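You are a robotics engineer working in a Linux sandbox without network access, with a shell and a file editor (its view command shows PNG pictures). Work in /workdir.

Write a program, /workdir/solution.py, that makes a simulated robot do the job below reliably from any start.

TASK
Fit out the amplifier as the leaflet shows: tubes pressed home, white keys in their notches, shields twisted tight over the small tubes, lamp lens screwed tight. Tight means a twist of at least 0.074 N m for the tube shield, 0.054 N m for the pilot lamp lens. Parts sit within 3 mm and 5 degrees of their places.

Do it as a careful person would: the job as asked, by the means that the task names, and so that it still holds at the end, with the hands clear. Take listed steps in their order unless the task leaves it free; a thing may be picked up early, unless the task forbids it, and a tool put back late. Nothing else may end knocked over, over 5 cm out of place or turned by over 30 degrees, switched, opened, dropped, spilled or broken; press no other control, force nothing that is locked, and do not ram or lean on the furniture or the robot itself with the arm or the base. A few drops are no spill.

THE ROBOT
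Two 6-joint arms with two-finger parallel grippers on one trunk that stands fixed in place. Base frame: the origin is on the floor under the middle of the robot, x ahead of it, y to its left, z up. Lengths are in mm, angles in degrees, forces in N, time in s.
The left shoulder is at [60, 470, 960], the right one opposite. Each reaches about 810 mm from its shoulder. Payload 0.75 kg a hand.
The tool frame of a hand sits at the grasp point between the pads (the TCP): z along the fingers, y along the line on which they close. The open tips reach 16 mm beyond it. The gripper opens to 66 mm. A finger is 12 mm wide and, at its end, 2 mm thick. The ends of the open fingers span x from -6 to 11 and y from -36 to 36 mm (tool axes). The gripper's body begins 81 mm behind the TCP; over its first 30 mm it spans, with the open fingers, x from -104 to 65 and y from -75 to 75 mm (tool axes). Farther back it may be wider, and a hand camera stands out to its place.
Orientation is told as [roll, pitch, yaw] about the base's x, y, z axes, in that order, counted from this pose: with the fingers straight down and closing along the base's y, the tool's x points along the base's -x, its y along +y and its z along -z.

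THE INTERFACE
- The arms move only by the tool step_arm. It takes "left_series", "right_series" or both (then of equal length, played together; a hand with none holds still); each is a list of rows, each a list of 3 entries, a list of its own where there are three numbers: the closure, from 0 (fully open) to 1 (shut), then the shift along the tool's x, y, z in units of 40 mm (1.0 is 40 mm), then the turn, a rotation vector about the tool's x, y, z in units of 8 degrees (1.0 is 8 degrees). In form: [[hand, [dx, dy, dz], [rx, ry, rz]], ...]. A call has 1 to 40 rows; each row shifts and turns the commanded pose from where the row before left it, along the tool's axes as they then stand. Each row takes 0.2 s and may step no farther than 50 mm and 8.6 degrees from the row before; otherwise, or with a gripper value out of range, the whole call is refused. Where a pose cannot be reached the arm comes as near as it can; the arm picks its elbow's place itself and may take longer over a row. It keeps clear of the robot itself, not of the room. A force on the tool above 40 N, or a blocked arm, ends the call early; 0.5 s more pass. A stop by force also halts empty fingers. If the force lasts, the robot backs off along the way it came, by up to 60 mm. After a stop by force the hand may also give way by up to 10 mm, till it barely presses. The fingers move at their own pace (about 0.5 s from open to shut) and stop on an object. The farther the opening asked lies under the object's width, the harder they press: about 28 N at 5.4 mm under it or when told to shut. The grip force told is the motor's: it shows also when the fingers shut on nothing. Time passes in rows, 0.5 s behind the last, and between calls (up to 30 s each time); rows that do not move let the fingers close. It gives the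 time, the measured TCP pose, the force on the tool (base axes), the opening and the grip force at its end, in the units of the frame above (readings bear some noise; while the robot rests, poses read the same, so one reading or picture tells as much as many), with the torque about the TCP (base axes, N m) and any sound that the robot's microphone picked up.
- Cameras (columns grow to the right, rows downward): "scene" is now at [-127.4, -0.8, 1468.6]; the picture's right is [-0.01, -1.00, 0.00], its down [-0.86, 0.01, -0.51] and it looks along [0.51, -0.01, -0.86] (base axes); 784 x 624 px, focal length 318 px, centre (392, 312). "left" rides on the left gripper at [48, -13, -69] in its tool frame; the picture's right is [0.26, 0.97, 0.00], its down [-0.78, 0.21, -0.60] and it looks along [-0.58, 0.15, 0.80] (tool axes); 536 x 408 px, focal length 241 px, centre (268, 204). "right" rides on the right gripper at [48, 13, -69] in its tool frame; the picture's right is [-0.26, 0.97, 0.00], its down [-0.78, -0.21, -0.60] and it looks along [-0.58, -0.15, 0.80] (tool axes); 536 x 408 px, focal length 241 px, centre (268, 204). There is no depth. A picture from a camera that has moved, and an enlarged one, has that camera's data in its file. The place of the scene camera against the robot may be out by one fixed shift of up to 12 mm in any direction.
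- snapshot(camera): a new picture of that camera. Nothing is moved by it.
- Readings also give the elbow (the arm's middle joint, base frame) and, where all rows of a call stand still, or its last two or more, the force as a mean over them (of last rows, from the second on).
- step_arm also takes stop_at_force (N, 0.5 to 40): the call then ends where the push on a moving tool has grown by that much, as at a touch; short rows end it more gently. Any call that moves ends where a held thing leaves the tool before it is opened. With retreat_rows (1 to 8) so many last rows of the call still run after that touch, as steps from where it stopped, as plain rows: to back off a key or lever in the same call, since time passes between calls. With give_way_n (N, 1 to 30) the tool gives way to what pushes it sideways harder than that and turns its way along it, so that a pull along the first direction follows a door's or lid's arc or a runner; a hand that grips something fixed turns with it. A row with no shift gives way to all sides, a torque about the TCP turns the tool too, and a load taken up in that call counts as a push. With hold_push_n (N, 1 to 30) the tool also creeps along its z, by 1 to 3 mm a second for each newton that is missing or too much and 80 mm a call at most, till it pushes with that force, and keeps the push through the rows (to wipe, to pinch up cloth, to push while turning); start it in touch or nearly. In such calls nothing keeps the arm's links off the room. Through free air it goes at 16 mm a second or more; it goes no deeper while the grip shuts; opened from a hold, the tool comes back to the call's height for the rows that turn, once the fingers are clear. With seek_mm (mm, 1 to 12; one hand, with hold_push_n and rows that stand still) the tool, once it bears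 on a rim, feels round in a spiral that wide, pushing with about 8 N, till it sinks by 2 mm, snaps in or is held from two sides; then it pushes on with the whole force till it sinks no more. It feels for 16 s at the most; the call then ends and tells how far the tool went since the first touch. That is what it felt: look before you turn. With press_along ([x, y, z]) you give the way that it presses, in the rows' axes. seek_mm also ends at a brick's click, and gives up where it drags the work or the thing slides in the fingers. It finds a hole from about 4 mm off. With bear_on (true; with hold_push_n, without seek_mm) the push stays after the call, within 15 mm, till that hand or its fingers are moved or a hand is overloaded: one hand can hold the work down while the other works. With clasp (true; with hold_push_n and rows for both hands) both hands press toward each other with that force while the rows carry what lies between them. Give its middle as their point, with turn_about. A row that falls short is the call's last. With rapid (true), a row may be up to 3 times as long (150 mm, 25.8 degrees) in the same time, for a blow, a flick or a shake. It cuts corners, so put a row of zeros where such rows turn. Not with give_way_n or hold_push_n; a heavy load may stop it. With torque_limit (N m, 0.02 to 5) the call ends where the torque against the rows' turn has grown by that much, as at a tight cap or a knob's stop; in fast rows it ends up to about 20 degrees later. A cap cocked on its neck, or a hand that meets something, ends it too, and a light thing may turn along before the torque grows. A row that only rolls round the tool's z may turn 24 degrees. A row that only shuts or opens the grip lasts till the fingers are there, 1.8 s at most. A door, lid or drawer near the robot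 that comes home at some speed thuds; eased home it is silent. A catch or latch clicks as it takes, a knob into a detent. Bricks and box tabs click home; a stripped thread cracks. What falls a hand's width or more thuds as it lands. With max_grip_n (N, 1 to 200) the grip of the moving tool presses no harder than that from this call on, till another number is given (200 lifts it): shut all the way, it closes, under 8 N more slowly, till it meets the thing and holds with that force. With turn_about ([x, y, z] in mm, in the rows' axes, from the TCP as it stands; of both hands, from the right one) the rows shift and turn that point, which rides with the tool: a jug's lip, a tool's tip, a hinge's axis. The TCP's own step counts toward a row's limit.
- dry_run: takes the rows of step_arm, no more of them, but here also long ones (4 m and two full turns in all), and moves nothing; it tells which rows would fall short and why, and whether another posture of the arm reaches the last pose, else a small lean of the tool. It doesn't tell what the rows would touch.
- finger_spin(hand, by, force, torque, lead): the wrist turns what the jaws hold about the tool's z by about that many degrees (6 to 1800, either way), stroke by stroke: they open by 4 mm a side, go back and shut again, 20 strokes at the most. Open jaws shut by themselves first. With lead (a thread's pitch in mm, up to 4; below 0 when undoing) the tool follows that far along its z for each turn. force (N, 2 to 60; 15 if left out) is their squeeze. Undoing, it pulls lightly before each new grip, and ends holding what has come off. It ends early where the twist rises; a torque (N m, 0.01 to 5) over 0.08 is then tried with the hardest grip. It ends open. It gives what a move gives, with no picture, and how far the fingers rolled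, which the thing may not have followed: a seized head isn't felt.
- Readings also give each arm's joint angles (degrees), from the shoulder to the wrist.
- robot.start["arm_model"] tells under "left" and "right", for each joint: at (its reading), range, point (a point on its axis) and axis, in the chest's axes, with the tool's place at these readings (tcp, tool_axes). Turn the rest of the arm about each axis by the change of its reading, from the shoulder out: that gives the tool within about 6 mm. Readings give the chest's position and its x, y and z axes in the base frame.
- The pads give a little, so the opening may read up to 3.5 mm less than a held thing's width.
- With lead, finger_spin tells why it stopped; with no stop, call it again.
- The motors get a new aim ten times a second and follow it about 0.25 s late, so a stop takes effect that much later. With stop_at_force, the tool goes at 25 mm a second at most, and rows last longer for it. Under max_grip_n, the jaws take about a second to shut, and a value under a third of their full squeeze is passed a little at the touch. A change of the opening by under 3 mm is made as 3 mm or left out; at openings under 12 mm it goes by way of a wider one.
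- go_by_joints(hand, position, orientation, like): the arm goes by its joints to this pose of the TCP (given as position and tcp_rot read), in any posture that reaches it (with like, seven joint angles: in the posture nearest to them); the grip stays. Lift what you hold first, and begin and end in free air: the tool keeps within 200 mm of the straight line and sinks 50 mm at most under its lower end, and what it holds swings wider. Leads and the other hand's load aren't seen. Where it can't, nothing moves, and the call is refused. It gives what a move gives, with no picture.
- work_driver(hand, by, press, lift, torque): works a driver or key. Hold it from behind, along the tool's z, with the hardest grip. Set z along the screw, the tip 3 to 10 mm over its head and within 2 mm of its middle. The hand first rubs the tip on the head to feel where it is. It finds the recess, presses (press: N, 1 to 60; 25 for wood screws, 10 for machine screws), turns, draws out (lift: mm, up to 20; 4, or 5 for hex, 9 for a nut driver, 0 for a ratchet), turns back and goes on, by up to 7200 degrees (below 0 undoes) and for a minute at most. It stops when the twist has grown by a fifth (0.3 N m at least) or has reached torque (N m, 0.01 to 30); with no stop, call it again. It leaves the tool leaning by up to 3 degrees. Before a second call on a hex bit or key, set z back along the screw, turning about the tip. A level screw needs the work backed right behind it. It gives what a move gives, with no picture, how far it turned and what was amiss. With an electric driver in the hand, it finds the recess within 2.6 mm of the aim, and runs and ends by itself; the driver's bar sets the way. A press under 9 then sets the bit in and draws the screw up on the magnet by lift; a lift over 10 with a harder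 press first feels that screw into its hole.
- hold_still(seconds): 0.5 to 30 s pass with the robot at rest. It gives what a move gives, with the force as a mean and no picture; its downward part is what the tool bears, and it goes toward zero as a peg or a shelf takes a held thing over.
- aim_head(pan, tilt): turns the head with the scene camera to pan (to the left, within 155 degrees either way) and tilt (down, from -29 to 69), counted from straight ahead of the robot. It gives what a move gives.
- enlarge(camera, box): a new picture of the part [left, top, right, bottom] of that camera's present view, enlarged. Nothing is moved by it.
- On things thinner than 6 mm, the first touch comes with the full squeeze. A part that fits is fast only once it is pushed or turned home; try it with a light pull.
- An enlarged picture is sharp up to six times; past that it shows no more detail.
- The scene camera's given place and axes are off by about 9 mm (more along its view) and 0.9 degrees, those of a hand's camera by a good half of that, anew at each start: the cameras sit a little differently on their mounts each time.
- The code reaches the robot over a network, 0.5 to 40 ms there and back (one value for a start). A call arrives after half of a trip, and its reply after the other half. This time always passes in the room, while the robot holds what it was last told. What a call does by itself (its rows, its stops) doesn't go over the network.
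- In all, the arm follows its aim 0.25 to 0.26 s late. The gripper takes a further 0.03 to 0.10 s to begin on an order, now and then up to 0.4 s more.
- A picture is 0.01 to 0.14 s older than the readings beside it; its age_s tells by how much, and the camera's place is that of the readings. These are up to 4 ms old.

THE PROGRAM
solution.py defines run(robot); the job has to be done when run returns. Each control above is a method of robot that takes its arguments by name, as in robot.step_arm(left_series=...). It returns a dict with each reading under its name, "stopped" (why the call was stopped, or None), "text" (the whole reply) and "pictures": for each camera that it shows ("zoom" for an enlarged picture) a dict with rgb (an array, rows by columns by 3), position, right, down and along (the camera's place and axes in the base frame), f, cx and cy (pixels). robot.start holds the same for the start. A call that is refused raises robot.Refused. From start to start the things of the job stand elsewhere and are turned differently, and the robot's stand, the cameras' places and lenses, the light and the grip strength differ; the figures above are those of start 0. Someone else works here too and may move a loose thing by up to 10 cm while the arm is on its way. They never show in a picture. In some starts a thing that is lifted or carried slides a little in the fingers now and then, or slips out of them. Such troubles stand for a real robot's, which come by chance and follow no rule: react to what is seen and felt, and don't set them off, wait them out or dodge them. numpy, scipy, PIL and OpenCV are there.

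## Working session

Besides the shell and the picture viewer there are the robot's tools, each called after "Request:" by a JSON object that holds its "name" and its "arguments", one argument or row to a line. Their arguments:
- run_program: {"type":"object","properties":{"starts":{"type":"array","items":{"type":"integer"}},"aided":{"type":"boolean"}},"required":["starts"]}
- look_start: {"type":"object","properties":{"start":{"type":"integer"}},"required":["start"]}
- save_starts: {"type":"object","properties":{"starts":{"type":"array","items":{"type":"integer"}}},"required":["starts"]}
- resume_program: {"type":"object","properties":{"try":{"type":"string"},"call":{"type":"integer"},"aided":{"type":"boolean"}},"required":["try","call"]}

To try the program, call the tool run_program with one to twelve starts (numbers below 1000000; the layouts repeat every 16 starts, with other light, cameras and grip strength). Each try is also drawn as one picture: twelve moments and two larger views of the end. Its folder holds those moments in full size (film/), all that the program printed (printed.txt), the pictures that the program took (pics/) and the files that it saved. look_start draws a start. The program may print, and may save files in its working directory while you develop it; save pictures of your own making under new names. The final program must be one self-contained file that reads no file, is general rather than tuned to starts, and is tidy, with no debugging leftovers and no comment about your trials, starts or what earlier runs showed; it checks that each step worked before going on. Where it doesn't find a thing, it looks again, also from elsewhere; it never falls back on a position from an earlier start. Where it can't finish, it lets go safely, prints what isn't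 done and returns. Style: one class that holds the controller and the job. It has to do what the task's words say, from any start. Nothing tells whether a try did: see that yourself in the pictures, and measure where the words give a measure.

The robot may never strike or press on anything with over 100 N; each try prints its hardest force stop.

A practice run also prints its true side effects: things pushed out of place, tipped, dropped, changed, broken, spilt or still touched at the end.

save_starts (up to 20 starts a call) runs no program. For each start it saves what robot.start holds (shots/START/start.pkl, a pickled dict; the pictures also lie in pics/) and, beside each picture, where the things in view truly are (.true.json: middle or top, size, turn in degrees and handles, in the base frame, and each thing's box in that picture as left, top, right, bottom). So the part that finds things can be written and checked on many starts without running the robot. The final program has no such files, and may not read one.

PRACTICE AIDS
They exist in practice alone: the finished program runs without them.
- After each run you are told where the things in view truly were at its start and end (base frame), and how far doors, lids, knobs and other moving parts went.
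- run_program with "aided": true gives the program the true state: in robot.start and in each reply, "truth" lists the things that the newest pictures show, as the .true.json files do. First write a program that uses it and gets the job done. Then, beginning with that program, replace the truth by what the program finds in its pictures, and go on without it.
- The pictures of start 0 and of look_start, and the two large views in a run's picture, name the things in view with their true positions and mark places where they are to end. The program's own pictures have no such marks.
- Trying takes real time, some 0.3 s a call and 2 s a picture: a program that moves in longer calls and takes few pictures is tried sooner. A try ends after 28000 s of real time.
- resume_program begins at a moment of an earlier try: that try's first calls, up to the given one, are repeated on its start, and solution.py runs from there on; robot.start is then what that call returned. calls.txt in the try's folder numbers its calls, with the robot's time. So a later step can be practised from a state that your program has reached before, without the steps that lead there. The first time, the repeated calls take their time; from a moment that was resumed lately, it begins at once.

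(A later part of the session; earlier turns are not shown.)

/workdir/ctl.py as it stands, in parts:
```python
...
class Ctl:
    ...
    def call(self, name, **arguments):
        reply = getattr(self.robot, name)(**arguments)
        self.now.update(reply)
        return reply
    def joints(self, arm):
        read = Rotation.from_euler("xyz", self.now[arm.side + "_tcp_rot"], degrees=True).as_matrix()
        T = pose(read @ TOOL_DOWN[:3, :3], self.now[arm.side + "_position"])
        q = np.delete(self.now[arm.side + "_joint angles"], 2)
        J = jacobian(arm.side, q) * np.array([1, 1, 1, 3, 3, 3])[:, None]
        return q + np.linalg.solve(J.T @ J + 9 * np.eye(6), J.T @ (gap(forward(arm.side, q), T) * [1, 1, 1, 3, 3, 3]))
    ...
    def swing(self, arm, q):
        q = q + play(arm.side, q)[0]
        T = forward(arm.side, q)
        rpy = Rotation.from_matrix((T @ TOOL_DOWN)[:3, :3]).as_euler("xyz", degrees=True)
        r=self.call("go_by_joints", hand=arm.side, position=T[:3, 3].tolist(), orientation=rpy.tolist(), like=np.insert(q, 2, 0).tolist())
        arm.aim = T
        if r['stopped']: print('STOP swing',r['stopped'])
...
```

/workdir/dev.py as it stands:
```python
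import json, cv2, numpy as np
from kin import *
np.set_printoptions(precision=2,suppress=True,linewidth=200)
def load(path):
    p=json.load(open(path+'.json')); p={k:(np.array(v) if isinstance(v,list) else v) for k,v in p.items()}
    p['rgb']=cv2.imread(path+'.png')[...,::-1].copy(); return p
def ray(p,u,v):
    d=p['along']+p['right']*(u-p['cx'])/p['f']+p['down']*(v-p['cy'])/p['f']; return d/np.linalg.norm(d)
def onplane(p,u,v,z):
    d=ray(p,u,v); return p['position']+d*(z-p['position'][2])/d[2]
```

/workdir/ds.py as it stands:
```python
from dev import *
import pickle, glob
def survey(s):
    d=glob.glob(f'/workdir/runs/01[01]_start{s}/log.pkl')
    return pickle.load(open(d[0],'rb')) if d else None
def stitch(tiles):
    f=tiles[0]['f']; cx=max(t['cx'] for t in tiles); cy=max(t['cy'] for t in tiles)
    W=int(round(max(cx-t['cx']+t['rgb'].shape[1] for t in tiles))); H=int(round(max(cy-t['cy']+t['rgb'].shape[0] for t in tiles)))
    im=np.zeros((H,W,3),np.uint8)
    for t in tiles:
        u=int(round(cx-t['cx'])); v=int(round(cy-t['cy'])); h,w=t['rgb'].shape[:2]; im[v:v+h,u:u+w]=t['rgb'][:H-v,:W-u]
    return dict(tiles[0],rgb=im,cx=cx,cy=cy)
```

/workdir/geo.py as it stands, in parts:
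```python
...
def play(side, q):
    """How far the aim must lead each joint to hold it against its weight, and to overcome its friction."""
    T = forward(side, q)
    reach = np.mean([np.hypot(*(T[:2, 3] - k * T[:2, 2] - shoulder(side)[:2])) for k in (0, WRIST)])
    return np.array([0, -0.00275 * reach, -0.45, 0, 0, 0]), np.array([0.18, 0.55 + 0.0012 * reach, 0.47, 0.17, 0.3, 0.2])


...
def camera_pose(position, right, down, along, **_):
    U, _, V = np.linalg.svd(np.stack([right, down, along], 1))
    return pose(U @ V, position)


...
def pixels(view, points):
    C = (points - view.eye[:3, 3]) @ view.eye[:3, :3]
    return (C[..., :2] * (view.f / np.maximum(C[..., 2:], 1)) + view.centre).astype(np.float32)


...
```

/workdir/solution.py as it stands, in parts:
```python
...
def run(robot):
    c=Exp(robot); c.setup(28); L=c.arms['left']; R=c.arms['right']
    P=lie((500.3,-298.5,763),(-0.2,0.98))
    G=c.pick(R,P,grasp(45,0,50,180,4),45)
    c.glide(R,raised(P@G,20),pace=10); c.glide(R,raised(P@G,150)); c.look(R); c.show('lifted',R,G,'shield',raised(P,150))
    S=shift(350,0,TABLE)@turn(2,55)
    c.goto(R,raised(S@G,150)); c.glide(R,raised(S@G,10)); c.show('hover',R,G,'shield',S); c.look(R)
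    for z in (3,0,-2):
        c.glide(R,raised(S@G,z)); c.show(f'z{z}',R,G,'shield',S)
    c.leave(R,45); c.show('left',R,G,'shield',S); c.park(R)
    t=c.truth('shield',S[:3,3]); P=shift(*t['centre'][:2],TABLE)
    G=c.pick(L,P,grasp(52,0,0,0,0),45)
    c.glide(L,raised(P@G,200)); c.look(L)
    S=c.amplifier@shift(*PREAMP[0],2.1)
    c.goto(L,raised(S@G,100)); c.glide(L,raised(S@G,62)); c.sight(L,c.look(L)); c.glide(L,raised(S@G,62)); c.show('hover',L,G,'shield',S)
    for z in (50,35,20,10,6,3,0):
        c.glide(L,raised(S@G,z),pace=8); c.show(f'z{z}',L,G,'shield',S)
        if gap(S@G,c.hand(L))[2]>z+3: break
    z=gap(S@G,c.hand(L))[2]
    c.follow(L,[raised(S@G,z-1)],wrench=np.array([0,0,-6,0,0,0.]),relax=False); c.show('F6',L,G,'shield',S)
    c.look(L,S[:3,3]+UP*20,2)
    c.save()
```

```bash
cd /workdir && python - <<'EOF'
from ds import *
d=survey(17)
for x in d: print(x[0],x[1],list(x[2].keys())[:4],type(x[3]), {k:(v['rgb'].shape,round(v['f']),round(v['cx']),round(v['cy'])) for k,v in x[2].get('pictures',{}).items()})
print(d[0][3][0] if d[0][3] else None)
import json
for s in range(16):
    t=json.load(open(glob.glob(f'shots/{s}/pics/*scene.true.json')[0])) if glob.glob(f'shots/{s}/pics/*scene.true.json') else None
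    if s==0: print(t if t is None else str(t)[:300])
EOF
ls shots/0 shots/0/pics
```

```text
scene {'position': array([-112.8,   -0. , 1484.7]), 'right': array([ 0., -1.,  0.]), 'down': array([-0.75,  0.  , -0.66]), 'along': array([ 0.66,  0.  , -0.75]), 'f': 316.8, 'cx': 392.0, 'cy': 312.0, 'age_s': 0.024, 'rgb': array([[[129, 116,  96],
        [142, 130, 109],
        [141, 129, 108],
        ...,
        [165, 145, 114],
        [164, 144, 113],
        [165, 145, 115]],

       [[143, 131, 110],
        [140, 129, 108],
        [140, 128, 108],
        ...,
        [165, 144, 113],
        [165, 144, 114],
        [165, 144, 115]],

       [[143, 130, 110],
        [141, 129, 108],
        [140, 129, 109],
        ...,
        [166, 145, 115],
        [166, 145, 115],
        [166, 145, 116]],

       ...,

       [[106, 108, 108],
        [105, 107, 108],
        [105, 107, 108],
        ...,
        [ 48,  47,  46],
        [ 48,  48,  47],
        [ 48,  49,  47]],

       [[107, 109, 109],
        [104, 106, 107],
        [105, 107, 108],
        ...,
        [ 47,  47,  45],
        [ 48,  48,  46],
        [ 47,  48,  46]],

       [[106, 108, 109],
        [104, 107, 108],
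        [106, 109, 109],
        ...,
        [ 48,  48,  46],
        [ 47,  47,  46],
        [ 48,  48,  46]]], shape=(624, 784, 3), dtype=uint8)} ['stopped', 'text', 't', 'left_position'] <class 'list'> {}
tile {'position': array([-112.8,   -0. , 1484.7]), 'right': array([ 0., -1.,  0.]), 'down': array([-0.75,  0.  , -0.66]), 'along': array([ 0.66,  0.  , -0.75]), 'f': 1581.7, 'cx': 1298.0, 'cy': 249.6, 'age_s': 0.031, 'rgb': array([[[ 32,  35,  32],
        [ 26,  28,  26],
        [ 27,  29,  27],
        ...,
        [218, 181, 134],
        [217, 181, 133],
        [218, 181, 134]],

       [[ 24,  27,  25],
        [ 26,  28,  27],
        [ 27,  29,  28],
        ...,
        [217, 180, 132],
        [217, 180, 132],
        [216, 179, 131]],

       [[ 26,  29,  27],
        [ 27,  28,  27],
        [ 28,  29,  29],
        ...,
        [217, 180, 132],
        [217, 180, 131],
        [216, 179, 131]],

       ...,

       [[ 99,  83,  65],
        [100,  85,  65],
        [101,  86,  66],
        ...,
        [208, 175, 130],
        [208, 176, 131],
        [208, 176, 130]],

       [[ 98,  83,  65],
        [ 98,  83,  64],
        [ 98,  83,  63],
        ...,
        [204, 169, 125],
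        [205, 172, 128],
        [214, 182, 137]],

       [[ 94,  80,  62],
        [ 96,  81,  62],
        [ 97,  82,  63],
        ...,
        [206, 171, 127],
        [205, 171, 127],
        [207, 175, 130]]], shape=(624, 784, 3), dtype=uint8)} ['stopped', 'text', 't', 'left_position'] <class 'list'> {}
tile {'position': array([-112.8,   -0. , 1484.7]), 'right': array([ 0., -1.,  0.]), 'down': array([-0.75,  0.  , -0.66]), 'along': array([ 0.66,  0.  , -0.75]), 'f': 1581.7, 'cx': 514.3, 'cy': 249.6, 'age_s': 0.037, 'rgb': array([[[217, 182, 134],
        [218, 182, 134],
        [217, 181, 132],
        ...,
        [ 27,  27,  26],
        [ 26,  26,  26],
        [ 27,  27,  27]],

       [[215, 179, 130],
        [215, 179, 131],
        [216, 180, 131],
        ...,
        [ 29,  28,  28],
        [ 27,  26,  26],
        [ 27,  27,  26]],

       [[216, 180, 132],
        [216, 180, 132],
        [216, 180, 132],
        ...,
        [ 29,  28,  27],
        [ 28,  28,  27],
        [ 27,  28,  26]],

       ...,

       [[211, 179, 134],
        [208, 176, 130],
        [207, 174, 128],
        ...,
        [182, 155, 111],
        [182, 155, 111],
        [182, 156, 110]],

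       [[218, 187, 141],
        [210, 178, 132],
        [208, 175, 130],
        ...,
        [182, 155, 110],
        [182, 155, 111],
        [183, 156, 111]],

       [[211, 178, 133],
        [211, 179, 133],
        [212, 180, 134],
        ...,
        [181, 154, 109],
        [181, 154, 109],
        [181, 154, 109]]], shape=(624, 784, 3), dtype=uint8)} ['stopped', 'text', 't', 'left_position'] <class 'list'> {}
tile {'position': array([-112.8,   -0. , 1484.7]), 'right': array([ 0., -1.,  0.]), 'down': array([-0.75,  0.  , -0.66]), 'along': array([ 0.66,  0.  , -0.75]), 'f': 1581.7, 'cx': -269.4, 'cy': 249.6, 'age_s': 0.044, 'rgb': array([[[ 26,  26,  25],
        [ 25,  24,  24],
        [ 20,  19,  17],
        ...,
        [ 81,  82,  81],
        [ 81,  82,  80],
        [ 81,  83,  81]],

       [[ 27,  28,  26],
        [ 25,  25,  23],
        [ 22,  20,  18],
        ...,
        [ 82,  83,  81],
        [ 82,  83,  81],
        [ 82,  84,  82]],

       [[ 28,  27,  25],
        [ 27,  27,  24],
        [ 24,  23,  20],
        ...,
        [ 82,  83,  82],
        [ 82,  84,  82],
        [ 83,  85,  83]],

       ...,

       [[183, 156, 112],
        [182, 156, 111],
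        [181, 156, 111],
        ...,
        [136, 111,  78],
        [136, 111,  78],
        [135, 110,  78]],

       [[180, 154, 110],
        [181, 156, 111],
        [181, 156, 111],
        ...,
        [135, 111,  78],
        [137, 111,  79],
        [137, 112,  79]],

       [[181, 154, 110],
        [182, 156, 111],
        [181, 156, 110],
        ...,
        [136, 111,  79],
        [137, 111,  79],
        [138, 113,  80]]], shape=(624, 784, 3), dtype=uint8)} ['stopped', 'text', 't', 'left_position'] <class 'list'> {}
tile {'position': array([-112.8,   -0. , 1484.7]), 'right': array([ 0., -1.,  0.]), 'down': array([-0.75,  0.  , -0.66]), 'along': array([ 0.66,  0.  , -0.75]), 'f': 1581.7, 'cx': -1053.2, 'cy': 249.6, 'age_s': 0.017, 'rgb': array([[[ 83,  84,  80],
        [ 87,  88,  84],
        [ 88,  88,  86],
        ...,
        [ 68,  56,  43],
        [ 68,  56,  43],
        [ 68,  57,  43]],

       [[ 87,  87,  85],
        [ 87,  87,  85],
        [ 88,  89,  87],
        ...,
        [ 69,  57,  43],
        [ 68,  56,  42],
        [ 67,  56,  42]],

       [[ 87,  87,  85],
        [ 86,  86,  85],
        [ 89,  89,  86],
        ...,
        [ 68,  57,  43],
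        [ 68,  56,  43],
        [ 69,  56,  43]],

       ...,

       [[135, 110,  77],
        [135, 109,  76],
        [135, 110,  77],
        ...,
        [151, 140, 118],
        [151, 140, 118],
        [153, 142, 119]],

       [[136, 111,  78],
        [137, 111,  78],
        [136, 111,  78],
        ...,
        [150, 140, 118],
        [150, 140, 117],
        [151, 140, 117]],

       [[137, 113,  80],
        [137, 111,  79],
        [138, 112,  80],
        ...,
        [150, 139, 117],
        [149, 138, 116],
        [150, 139, 117]]], shape=(624, 784, 3), dtype=uint8)} ['stopped', 'text', 't', 'left_position'] <class 'list'> {}
chassis {'position': array([-112.8,   -0. , 1484.7]), 'right': array([ 0., -1.,  0.]), 'down': array([-0.75,  0.  , -0.66]), 'along': array([ 0.66,  0.  , -0.75]), 'f': 1267.4, 'cx': 303.6, 'cy': 352.0, 'age_s': 0.024, 'rgb': array([[[115, 101,  80],
        [111,  96,  77],
        [113,  98,  78],
        ...,
        [186, 200, 213],
        [181, 193, 206],
        [170, 182, 195]],

       [[108,  94,  74],
        [109,  95,  76],
        [111,  97,  77],
        ...,
        [187, 201, 215],
        [181, 194, 207],
        [173, 185, 198]],

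       [[111,  96,  77],
        [111,  97,  78],
        [111,  97,  78],
        ...,
        [187, 200, 214],
        [184, 196, 210],
        [175, 186, 200]],

       ...,

       [[213, 183, 135],
        [213, 183, 136],
        [212, 182, 135],
        ...,
        [166, 138,  96],
        [167, 139,  97],
        [167, 139,  97]],

       [[212, 182, 134],
        [212, 182, 135],
        [211, 181, 134],
        ...,
        [168, 140,  97],
        [168, 140,  97],
        [168, 140,  98]],

       [[212, 182, 134],
        [211, 181, 134],
        [211, 181, 133],
        ...,
        [168, 140,  98],
        [168, 140,  98],
        [169, 142,  99]]], shape=(624, 784, 3), dtype=uint8)} ['stopped', 'text', 't', 'left_position'] <class 'list'> {}
left {'position': array([364.4,  98.9, 938.1]), 'right': array([ 0.58,  0.81, -0.1 ]), 'down': array([ 0.46, -0.23,  0.86]), 'along': array([ 0.67, -0.55, -0.5 ]), 'f': 240.9, 'cx': 268.0, 'cy': 204.0, 'age_s': 0.017, 'rgb': array([[[153, 133,  97],
        [154, 134,  99],
        [155, 135, 100],
        ...,
        [187, 167, 133],
        [188, 169, 135],
        [188, 169, 135]],

       [[155, 136, 100],
        [155, 135, 100],
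        [154, 135, 100],
        ...,
        [187, 168, 133],
        [188, 169, 134],
        [188, 168, 134]],

       [[153, 135,  99],
        [154, 136, 100],
        [154, 135,  99],
        ...,
        [189, 169, 134],
        [189, 169, 134],
        [189, 169, 135]],

       ...,

       [[ 40,  39,  37],
        [ 38,  38,  36],
        [ 37,  37,  36],
        ...,
        [ 16,  16,  13],
        [ 17,  16,  13],
        [ 18,  16,  14]],

       [[ 39,  38,  36],
        [ 39,  37,  36],
        [ 39,  37,  36],
        ...,
        [ 16,  15,  12],
        [ 17,  16,  13],
        [ 18,  16,  14]],

       [[ 38,  37,  36],
        [ 39,  38,  36],
        [ 39,  38,  36],
        ...,
        [ 17,  16,  14],
        [ 17,  16,  13],
        [ 18,  16,  13]]], shape=(408, 536, 3), dtype=uint8)} ['stopped', 'text', 't', 'left_position'] <class 'list'> {}
leftz {'position': array([364.4,  98.8, 938.1]), 'right': array([ 0.58,  0.81, -0.1 ]), 'down': array([ 0.46, -0.23,  0.86]), 'along': array([ 0.67, -0.55, -0.5 ]), 'f': 481.8, 'cx': 328.4, 'cy': 243.8, 'age_s': 0.047, 'rgb': array([[[172, 147, 107],
        [170, 145, 105],
        [169, 144, 104],
        ...,
        [134, 143, 127],
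        [133, 143, 125],
        [133, 143, 125]],

       [[167, 141, 101],
        [166, 141, 101],
        [167, 142, 103],
        ...,
        [132, 140, 122],
        [132, 140, 123],
        [131, 139, 122]],

       [[165, 139, 100],
        [166, 141, 102],
        [168, 142, 103],
        ...,
        [133, 141, 123],
        [134, 141, 124],
        [131, 138, 121]],

       ...,

       [[ 26,  24,  23],
        [ 27,  25,  24],
        [ 28,  25,  24],
        ...,
        [ 38,  37,  38],
        [ 38,  38,  38],
        [ 38,  38,  39]],

       [[ 27,  25,  24],
        [ 26,  25,  24],
        [ 26,  25,  23],
        ...,
        [ 37,  37,  37],
        [ 37,  37,  37],
        [ 39,  39,  39]],

       [[ 26,  26,  24],
        [ 26,  26,  24],
        [ 28,  26,  24],
        ...,
        [ 37,  37,  38],
        [ 36,  36,  36],
        [ 38,  38,  38]]], shape=(408, 536, 3), dtype=uint8)} ['stopped', 'text', 't', 'left_position'] <class 'list'> {}
left {'position': array([442.9, 152.9, 904.8]), 'right': array([ 0.87,  0.46, -0.15]), 'down': array([ 0.29, -0.24,  0.93]), 'along': array([ 0.39, -0.85, -0.35]), 'f': 240.9, 'cx': 268.0, 'cy': 204.0, 'age_s': 0.018, 'rgb': array([[[179, 152, 110],
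        [180, 154, 112],
        [182, 157, 114],
        ...,
        [216, 189, 141],
        [216, 188, 141],
        [217, 188, 141]],

       [[179, 152, 110],
        [180, 154, 111],
        [181, 155, 112],
        ...,
        [215, 188, 140],
        [215, 187, 140],
        [217, 189, 142]],

       [[180, 153, 111],
        [181, 154, 111],
        [181, 154, 111],
        ...,
        [215, 188, 141],
        [216, 188, 141],
        [216, 188, 141]],

       ...,

       [[ 36,  36,  33],
        [ 37,  37,  34],
        [ 38,  38,  35],
        ...,
        [ 27,  24,  20],
        [ 26,  24,  20],
        [ 26,  24,  19]],

       [[ 37,  36,  35],
        [ 37,  36,  34],
        [ 38,  36,  35],
        ...,
        [ 27,  25,  21],
        [ 26,  24,  20],
        [ 26,  24,  20]],

       [[ 37,  36,  34],
        [ 37,  35,  34],
        [ 36,  35,  34],
        ...,
        [ 26,  24,  21],
        [ 25,  23,  20],
        [ 26,  22,  19]]], shape=(408, 536, 3), dtype=uint8)} ['stopped', 'text', 't', 'left_position'] <class 'list'> {}
leftz {'position': array([442.9, 152.9, 904.8]), 'right': array([ 0.87,  0.46, -0.15]), 'down': array([ 0.29, -0.24,  0.93]), 'along': array([ 0.39, -0.85, -0.35]), 'f': 481.8, 'cx': 314.6, 'cy': 267.4, 'age_s': 0.015, 'rgb': array([[[157, 137,  99],
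        [158, 138, 100],
        [159, 139, 101],
        ...,
        [ 73,  96,  88],
        [ 74,  95,  87],
        [ 73,  94,  86]],

       [[158, 138,  99],
        [160, 140, 101],
        [159, 140, 102],
        ...,
        [ 73,  95,  88],
        [ 73,  95,  87],
        [ 73,  95,  87]],

       [[159, 139, 100],
        [161, 141, 102],
        [158, 139, 101],
        ...,
        [ 72,  95,  88],
        [ 73,  96,  88],
        [ 74,  96,  88]],

       ...,

       [[ 25,  24,  23],
        [ 25,  24,  23],
        [ 25,  24,  23],
        ...,
        [ 45,  45,  46],
        [ 45,  45,  47],
        [ 44,  45,  45]],

       [[ 25,  24,  23],
        [ 24,  24,  23],
        [ 24,  23,  23],
        ...,
        [ 45,  45,  47],
        [ 44,  45,  47],
        [ 43,  44,  45]],

       [[ 24,  23,  22],
        [ 22,  22,  21],
        [ 23,  22,  22],
        ...,
        [ 43,  45,  45],
        [ 43,  45,  46],
        [ 45,  46,  47]]], shape=(408, 536, 3), dtype=uint8)} ['stopped', 'text', 't', 'left_position'] <class 'list'> {}
right {'position': array([ 345.3, -203.5,  940.3]), 'right': array([-0.46,  0.88,  0.11]), 'down': array([0.48, 0.15, 0.87]), 'along': array([ 0.75,  0.45, -0.49]), 'f': 240.9, 'cx': 268.0, 'cy': 204.0, 'age_s': 0.05, 'rgb': array([[[ 55,  63,  63],
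        [ 53,  59,  60],
        [ 53,  58,  60],
        ...,
        [214, 192, 152],
        [214, 192, 152],
        [214, 193, 154]],

       [[ 51,  57,  57],
        [ 53,  59,  59],
        [ 53,  59,  60],
        ...,
        [215, 193, 153],
        [214, 193, 153],
        [215, 193, 155]],

       [[ 54,  60,  61],
        [ 54,  60,  60],
        [ 53,  59,  59],
        ...,
        [215, 193, 154],
        [215, 194, 154],
        [215, 193, 154]],

       ...,

       [[ 69,  73,  72],
        [ 69,  72,  72],
        [ 70,  72,  72],
        ...,
        [ 44,  44,  41],
        [ 43,  43,  40],
        [ 40,  40,  37]],

       [[ 71,  73,  73],
        [ 69,  72,  71],
        [ 69,  72,  71],
        ...,
        [ 43,  43,  41],
        [ 43,  44,  40],
        [ 41,  42,  39]],

       [[ 70,  73,  73],
        [ 70,  72,  72],
        [ 71,  73,  73],
        ...,
        [ 41,  41,  39],
        [ 42,  42,  40],
        [ 42,  43,  40]]], shape=(408, 536, 3), dtype=uint8)} ['stopped', 'text', 't', 'left_position'] <class 'list'> {}
rightz {'position': array([ 345.3, -203.5,  940.3]), 'right': array([-0.46,  0.88,  0.11]), 'down': array([0.48, 0.15, 0.87]), 'along': array([ 0.75,  0.45, -0.49]), 'f': 481.8, 'cx': 211.6, 'cy': 260.4, 'age_s': 0.046, 'rgb': array([[[ 58,  79,  70],
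        [ 60,  81,  73],
        [ 58,  79,  72],
        ...,
        [162, 140, 105],
        [161, 138, 103],
        [162, 140, 104]],

       [[ 61,  82,  75],
        [ 63,  84,  77],
        [ 61,  83,  75],
        ...,
        [162, 139, 104],
        [162, 140, 105],
        [164, 142, 107]],

       [[ 62,  83,  77],
        [ 62,  83,  76],
        [ 61,  84,  76],
        ...,
        [164, 141, 106],
        [165, 143, 107],
        [166, 144, 109]],

       ...,

       [[ 15,  13,  10],
        [ 15,  13,  10],
        [ 13,  11,   9],
        ...,
        [ 30,  30,  28],
        [ 30,  30,  28],
        [ 29,  29,  26]],

       [[ 14,  12,   9],
        [ 14,  13,  10],
        [ 13,  12,   9],
        ...,
        [ 30,  29,  27],
        [ 29,  29,  27],
        [ 29,  29,  26]],

       [[ 13,  13,   9],
        [ 15,  15,  12],
        [ 15,  13,  11],
        ...,
        [ 30,  29,  27],
        [ 31,  30,  28],
        [ 31,  31,  29]]], shape=(408, 536, 3), dtype=uint8)} ['stopped', 'text', 't', 'left_position'] <class 'list'> {}
right {'position': array([ 414.6, -271. ,  904.4]), 'right': array([-0.8 ,  0.58,  0.15]), 'down': array([0.32, 0.19, 0.93]), 'along': array([ 0.51,  0.79, -0.34]), 'f': 240.9, 'cx': 268.0, 'cy': 204.0, 'age_s': 0.041, 'rgb': array([[[ 65,  71,  72],
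        [ 61,  68,  68],
        [ 63,  68,  69],
        ...,
        [193, 173, 135],
        [193, 173, 135],
        [194, 175, 136]],

       [[ 64,  71,  71],
        [ 62,  69,  70],
        [ 62,  68,  69],
        ...,
        [192, 172, 133],
        [193, 173, 135],
        [194, 174, 135]],

       [[ 63,  70,  70],
        [ 62,  69,  69],
        [ 63,  70,  70],
        ...,
        [193, 173, 134],
        [193, 172, 134],
        [194, 173, 135]],

       ...,

       [[ 46,  48,  48],
        [ 46,  47,  47],
        [ 46,  47,  47],
        ...,
        [144, 149, 149],
        [145, 150, 150],
        [145, 150, 151]],

       [[ 45,  47,  46],
        [ 45,  46,  46],
        [ 45,  46,  46],
        ...,
        [144, 149, 150],
        [144, 150, 150],
        [146, 152, 152]],

       [[ 46,  47,  48],
        [ 46,  47,  47],
        [ 45,  47,  47],
        ...,
        [139, 143, 144],
        [135, 140, 139],
        [129, 134, 134]]], shape=(408, 536, 3), dtype=uint8)} ['stopped', 'text', 't', 'left_position'] <class 'list'> {}
rightz {'position': array([ 414.6, -271. ,  904.4]), 'right': array([-0.8 ,  0.58,  0.15]), 'down': array([0.32, 0.19, 0.93]), 'along': array([ 0.51,  0.79, -0.34]), 'f': 481.8, 'cx': 217.8, 'cy': 271.2, 'age_s': 0.038, 'rgb': array([[[ 34,  45,  39],
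        [ 40,  52,  45],
        [ 43,  55,  48],
        ...,
        [165, 147, 120],
        [163, 146, 119],
        [164, 146, 118]],

       [[ 42,  53,  47],
        [ 45,  56,  50],
        [ 44,  56,  49],
        ...,
        [165, 148, 120],
        [164, 146, 118],
        [164, 145, 118]],

       [[ 41,  53,  46],
        [ 44,  56,  49],
        [ 43,  55,  49],
        ...,
        [167, 149, 121],
        [166, 148, 120],
        [166, 148, 120]],

       ...,

       [[ 12,   9,   7],
        [ 12,  10,   7],
        [ 12,  10,   6],
        ...,
        [ 84,  86,  86],
        [ 85,  87,  87],
        [ 83,  86,  86]],

       [[ 11,   9,   7],
        [ 11,   9,   6],
        [ 11,   9,   5],
        ...,
        [ 86,  88,  88],
        [ 87,  89,  89],
        [ 86,  88,  88]],

       [[ 11,   9,   7],
        [ 12,  10,   7],
        [ 12,  11,   6],
        ...,
        [ 87,  89,  90],
        [ 89,  91,  92],
        [ 88,  90,  90]]], shape=(408, 536, 3), dtype=uint8)} ['stopped', 'text', 't', 'left_position'] <class 'list'> {}
{'name': 'amplifier chassis', 'centre': [520.0, -65.0, 801.0], 'size': [320.0, 172.0, 123.0], 'yaw': -90.0, 'tilt': 0, 'foot_top_z': [740.0, 863.0]}
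{'time_s': 0.0, 'things': [{'name': 'amplifier chassis', 'centre': [520.0, -65.0, 801.0], 'size': [320.0, 172.0, 123.0], 'yaw': -90.0, 'tilt': 0, 'foot_top_z': [740.0, 863.0], 'box': [355, 196, 476, 263]}, {'name': 'power tube', 'centre': [529.0, 350.0, 793.0], 'size': [32.0, 36.0, 88.0], 'yaw': -44
shots/0:
pics
start.pkl

shots/0/pics:
000_left.json
000_left.png
000_left.true.json
000_right.json
000_right.png
000_right.true.json
000_scene.json
000_scene.png
000_scene.true.json
```

```bash
cd /workdir && cat > sv.py <<'EOF'
from geo import *
import pickle, glob
np.set_printoptions(precision=2,suppress=True,linewidth=200,threshold=60)
STARTS=[s for s in range(16,32) if s!=30]
def stitch(tiles):
    cx=max(t['cx'] for t in tiles); cy=max(t['cy'] for t in tiles)
    W=int(round(max(cx-t['cx']+t['rgb'].shape[1] for t in tiles))); H=int(round(max(cy-t['cy']+t['rgb'].shape[0] for t in tiles)))
    im=np.zeros((H,W,3),np.uint8)
    for t in tiles:
        u=int(round(cx-t['cx'])); v=int(round(cy-t['cy'])); h,w=t['rgb'].shape[:2]; im[v:v+h,u:u+w]=t['rgb'][:H-v,:W-u]
    return dict(tiles[0],rgb=im,cx=cx,cy=cy)
def survey(s):
    d=pickle.load(open(glob.glob(f'/workdir/runs/01[01]_start{s}/log.pkl')[0],'rb'))
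    return d[0][1],stitch([x[1] for x in d if x[0]=='tile']),d[0][3]
EOF
python - <<'EOF'
from sv import *
rows=[]
for s in STARTS:
    _,p,th=survey(s)
    v=Bag(eye=camera_pose(**p),f=p['f'],centre=np.array([p['cx'],p['cy']])-.5)
    X,Y=np.meshgrid(np.arange(720,290,-1.),np.arange(600,-640,-1.),indexing='ij')
    im=cv2.remap(cv2.GaussianBlur(p['rgb'],(0,0),.6),pixels(v,np.stack([X,Y,X*0+750],-1)),None,cv2.INTER_LINEAR)
    im=(255*(im[...,::-1]/255.)**.8).astype(np.uint8).copy()
    cv2.putText(im,str(s%16),(5,25),0,.9,(0,0,255),2); rows.append(im)
for i in range(4): cv2.imwrite(f'tmp/lay{i}.png',np.vstack(rows[4*i:4*i+4]))
EOF
```

```text
(no output)
```

View /workdir/tmp/lay0.png

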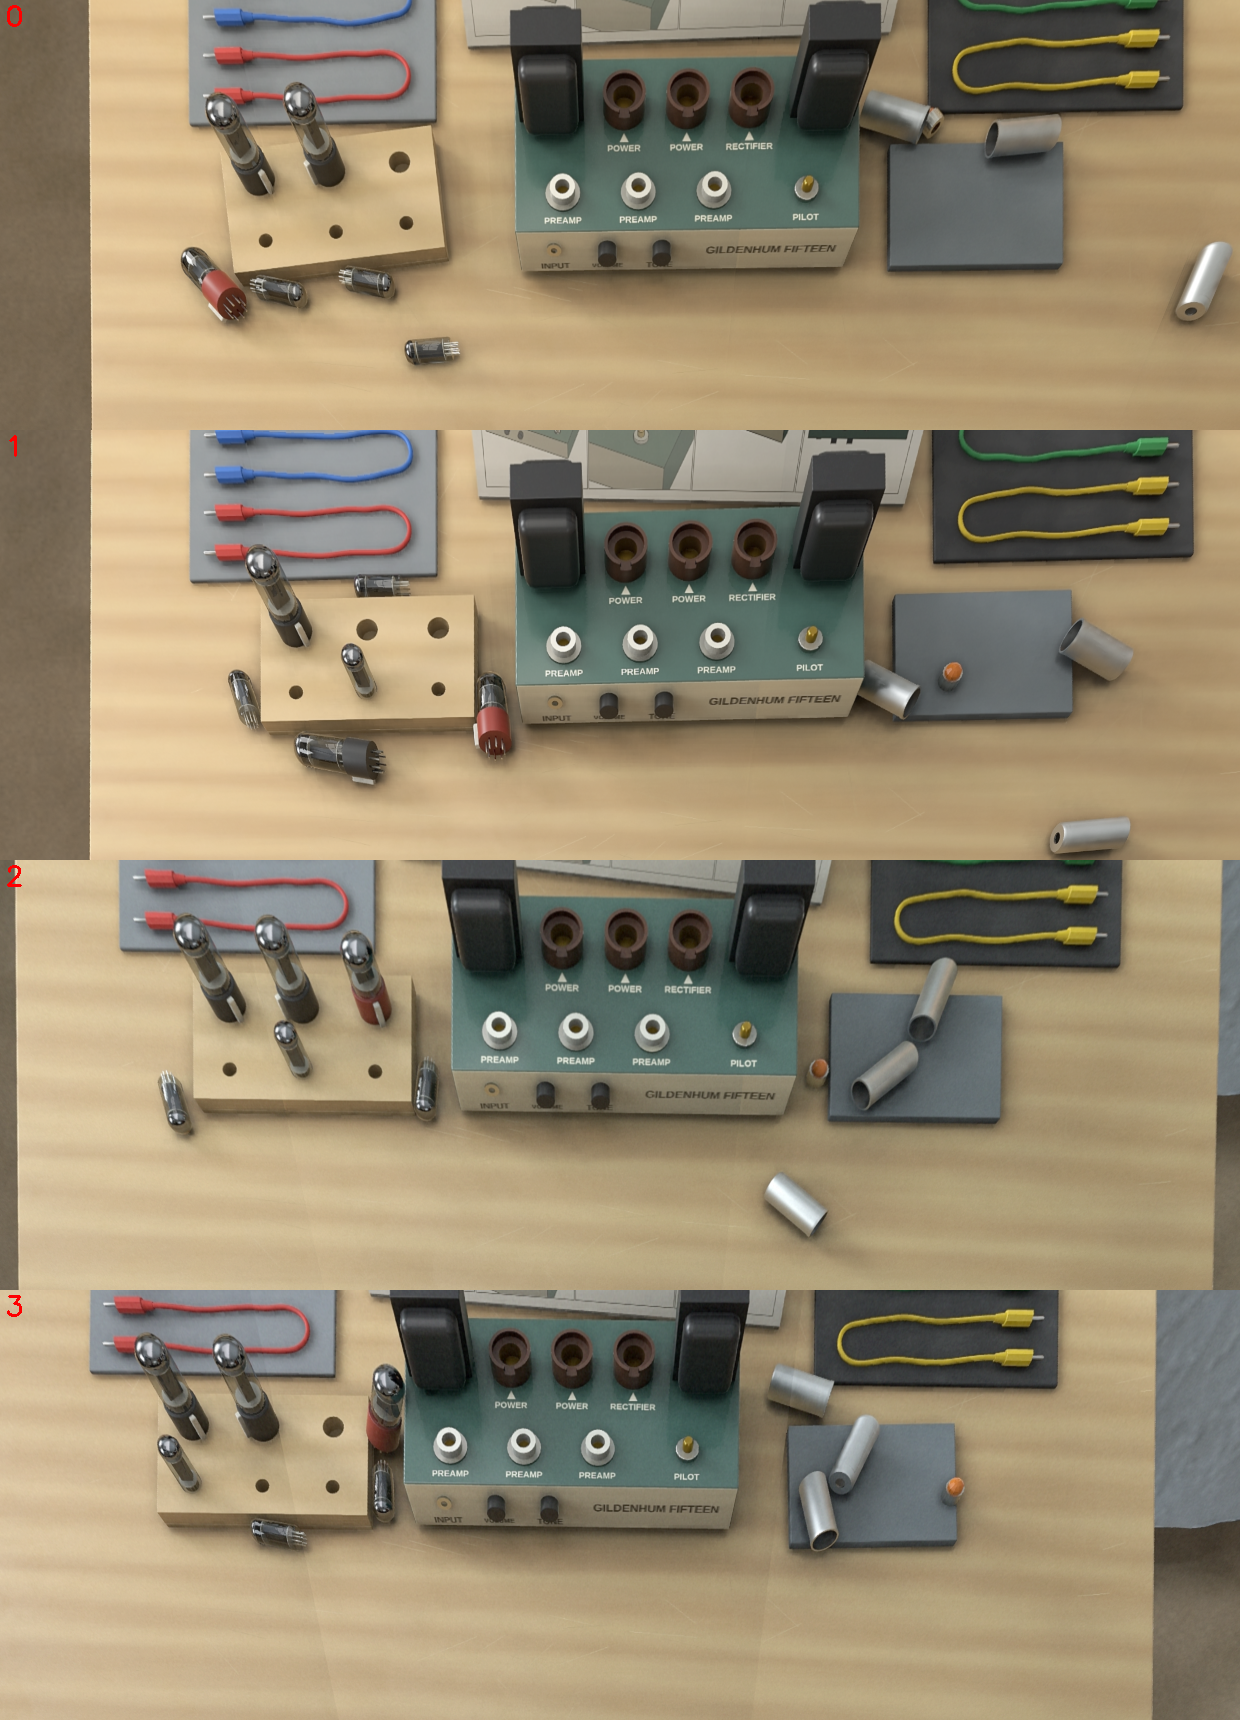

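View /workdir/tmp/lay1.png

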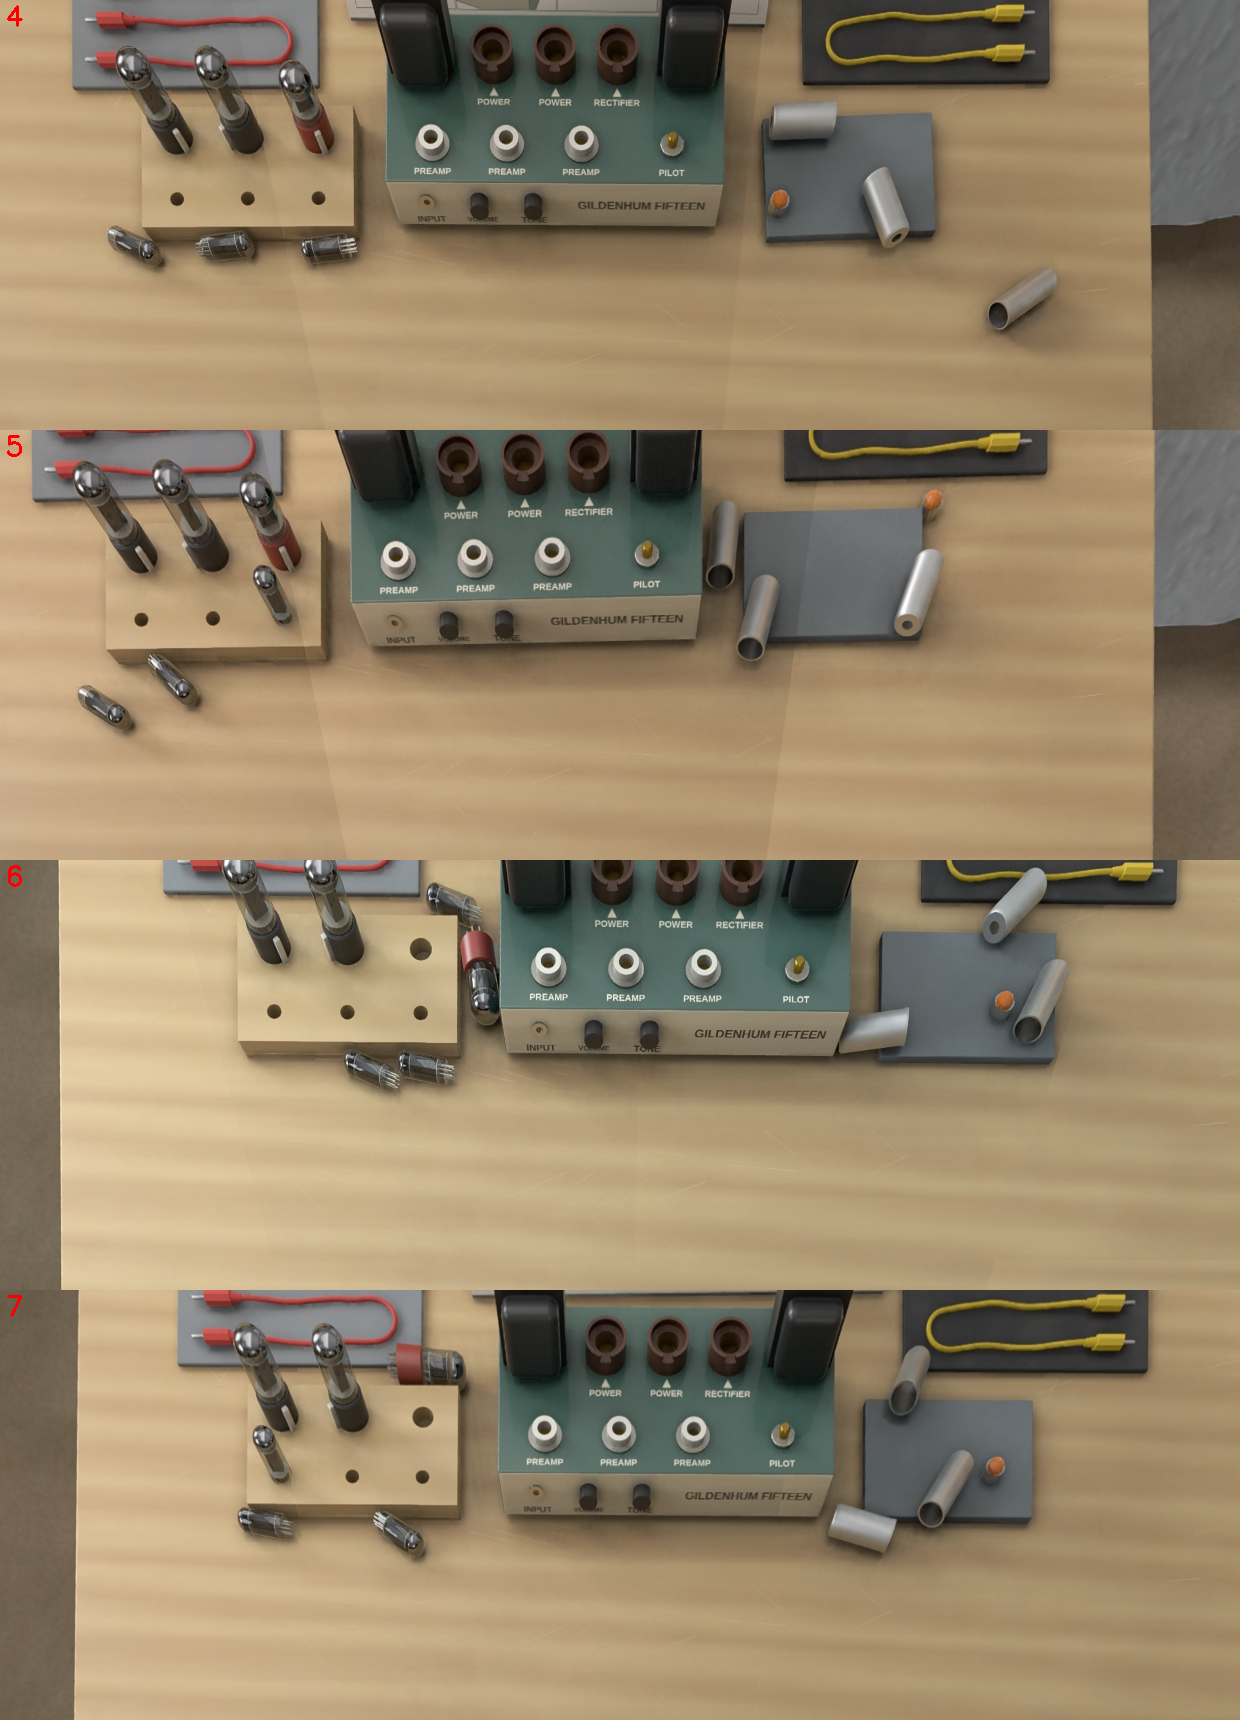

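View /workdir/tmp/lay2.png

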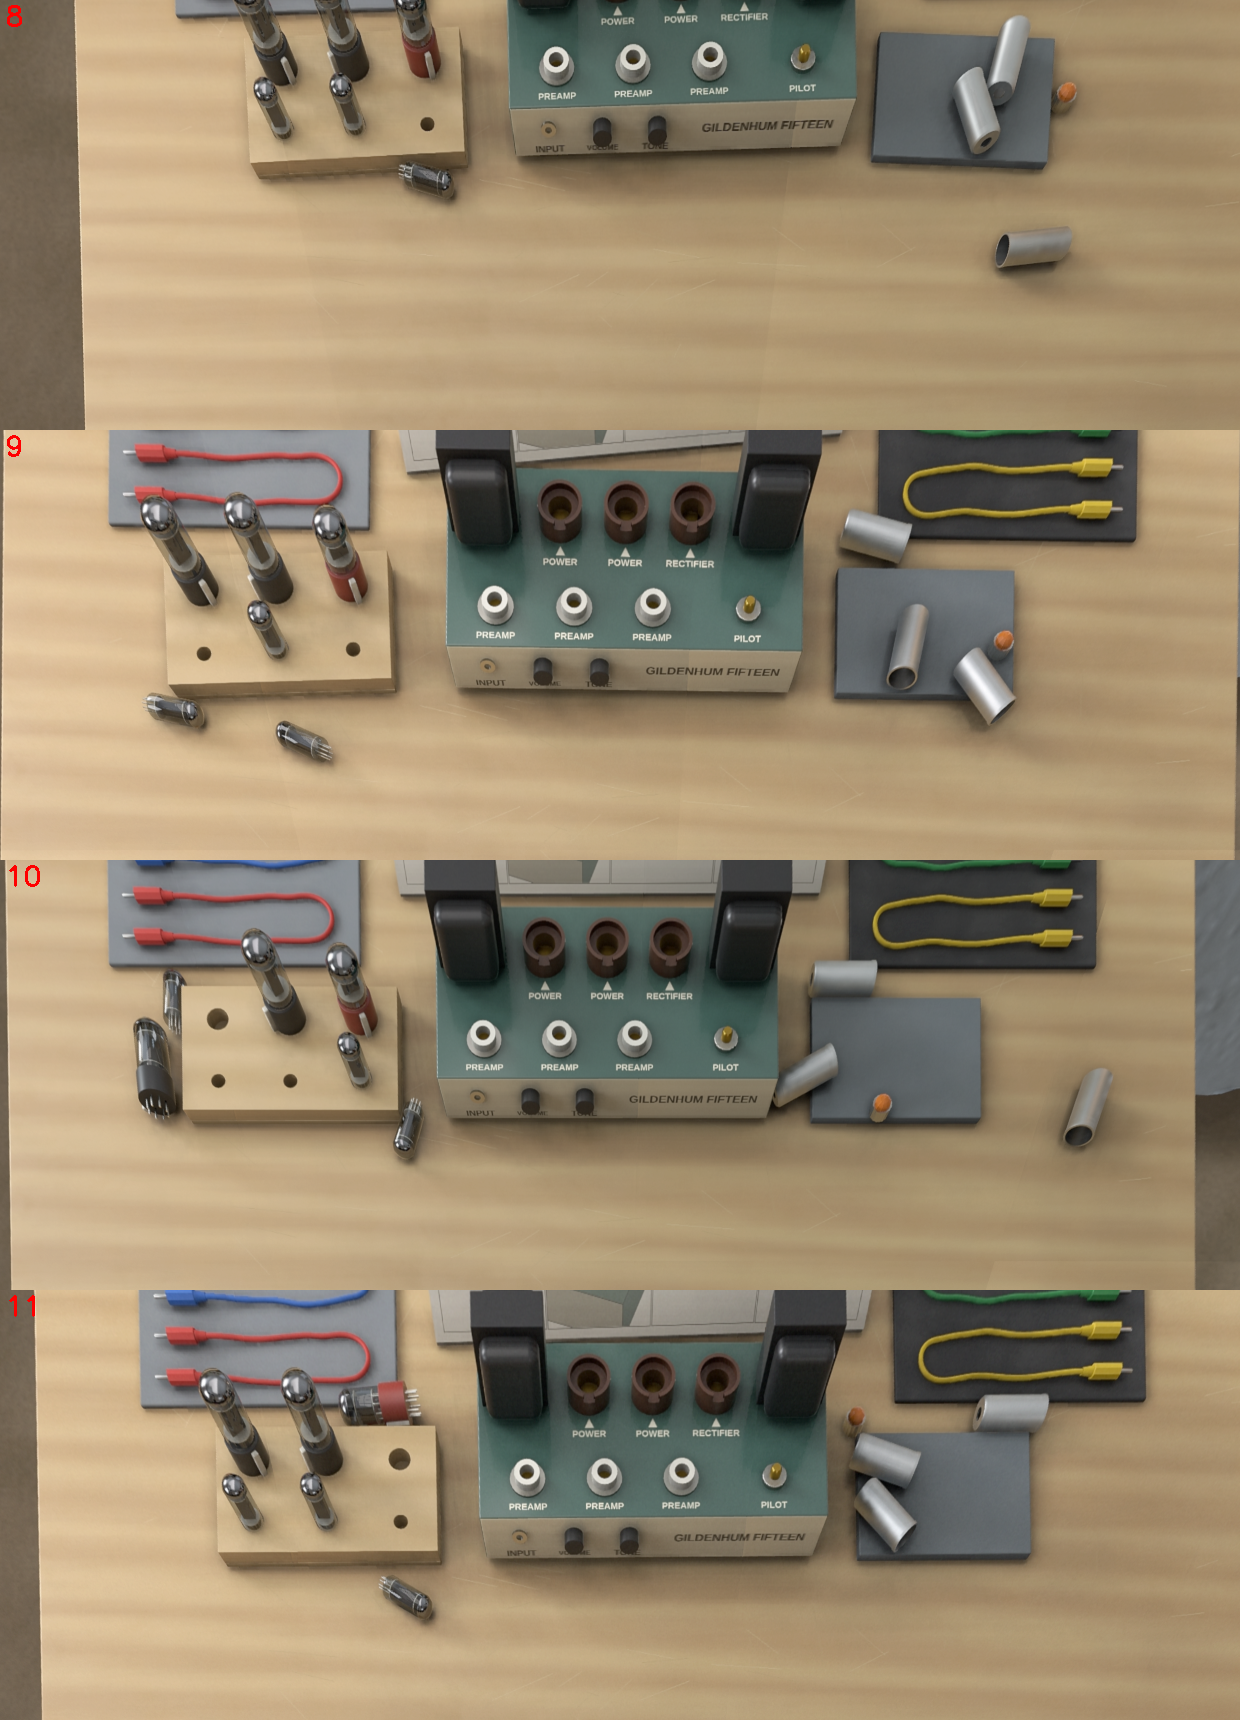

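View /workdir/tmp/lay3.png

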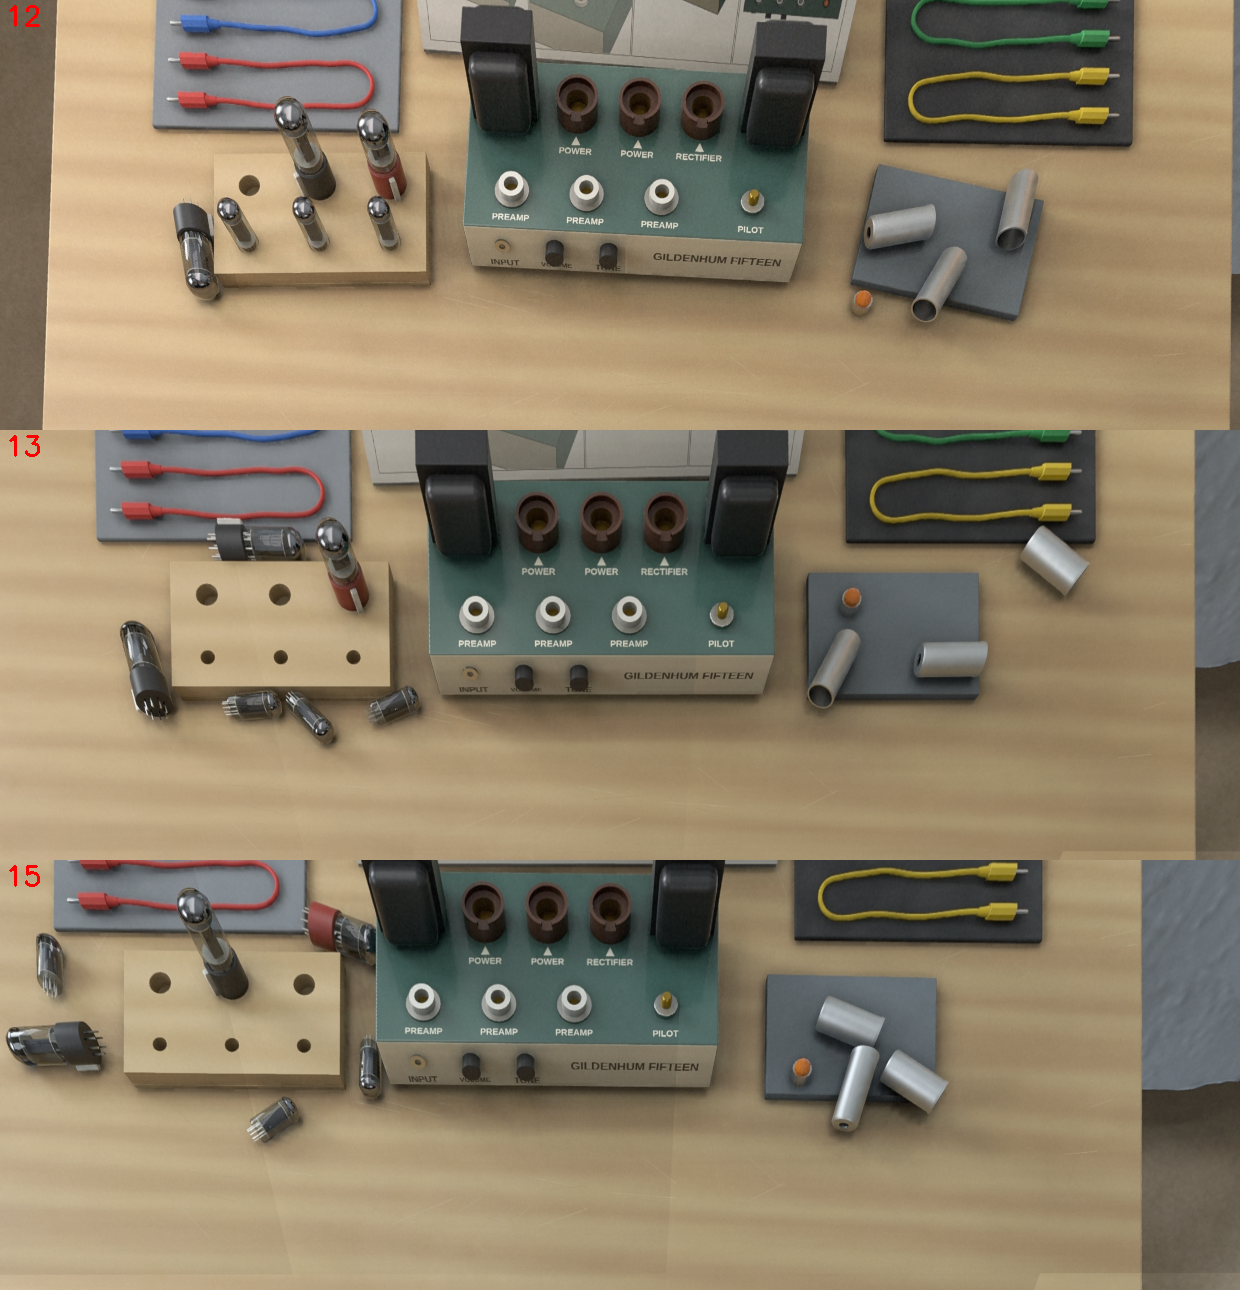

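```bash
cd /workdir && sed -i 's/P=lie((500.3,-298.5,763),(-0.2,0.98))/P=lie((412.96,-295.3,763.4),(0.88,-0.48))/; s/grasp(45,0,50,180,4),45)/grasp(42,0,52,180,6),45)/' solution.py && python - <<'EOF'
s=open('/workdir/ctl.py').read()
s=s.replace('''        r=self.call("go_by_joints", hand=arm.side''','''        q0=self.joints(arm)
        if np.abs(q-q0).max()>55:
            self.swing(arm,(q+q0)/2)
            return self.swing(arm,q-play(arm.side, q)[0])
        r=self.call("go_by_joints", hand=arm.side''')
open('/workdir/ctl.py','w').write(s)
EOF
```

```text
(no output)
```

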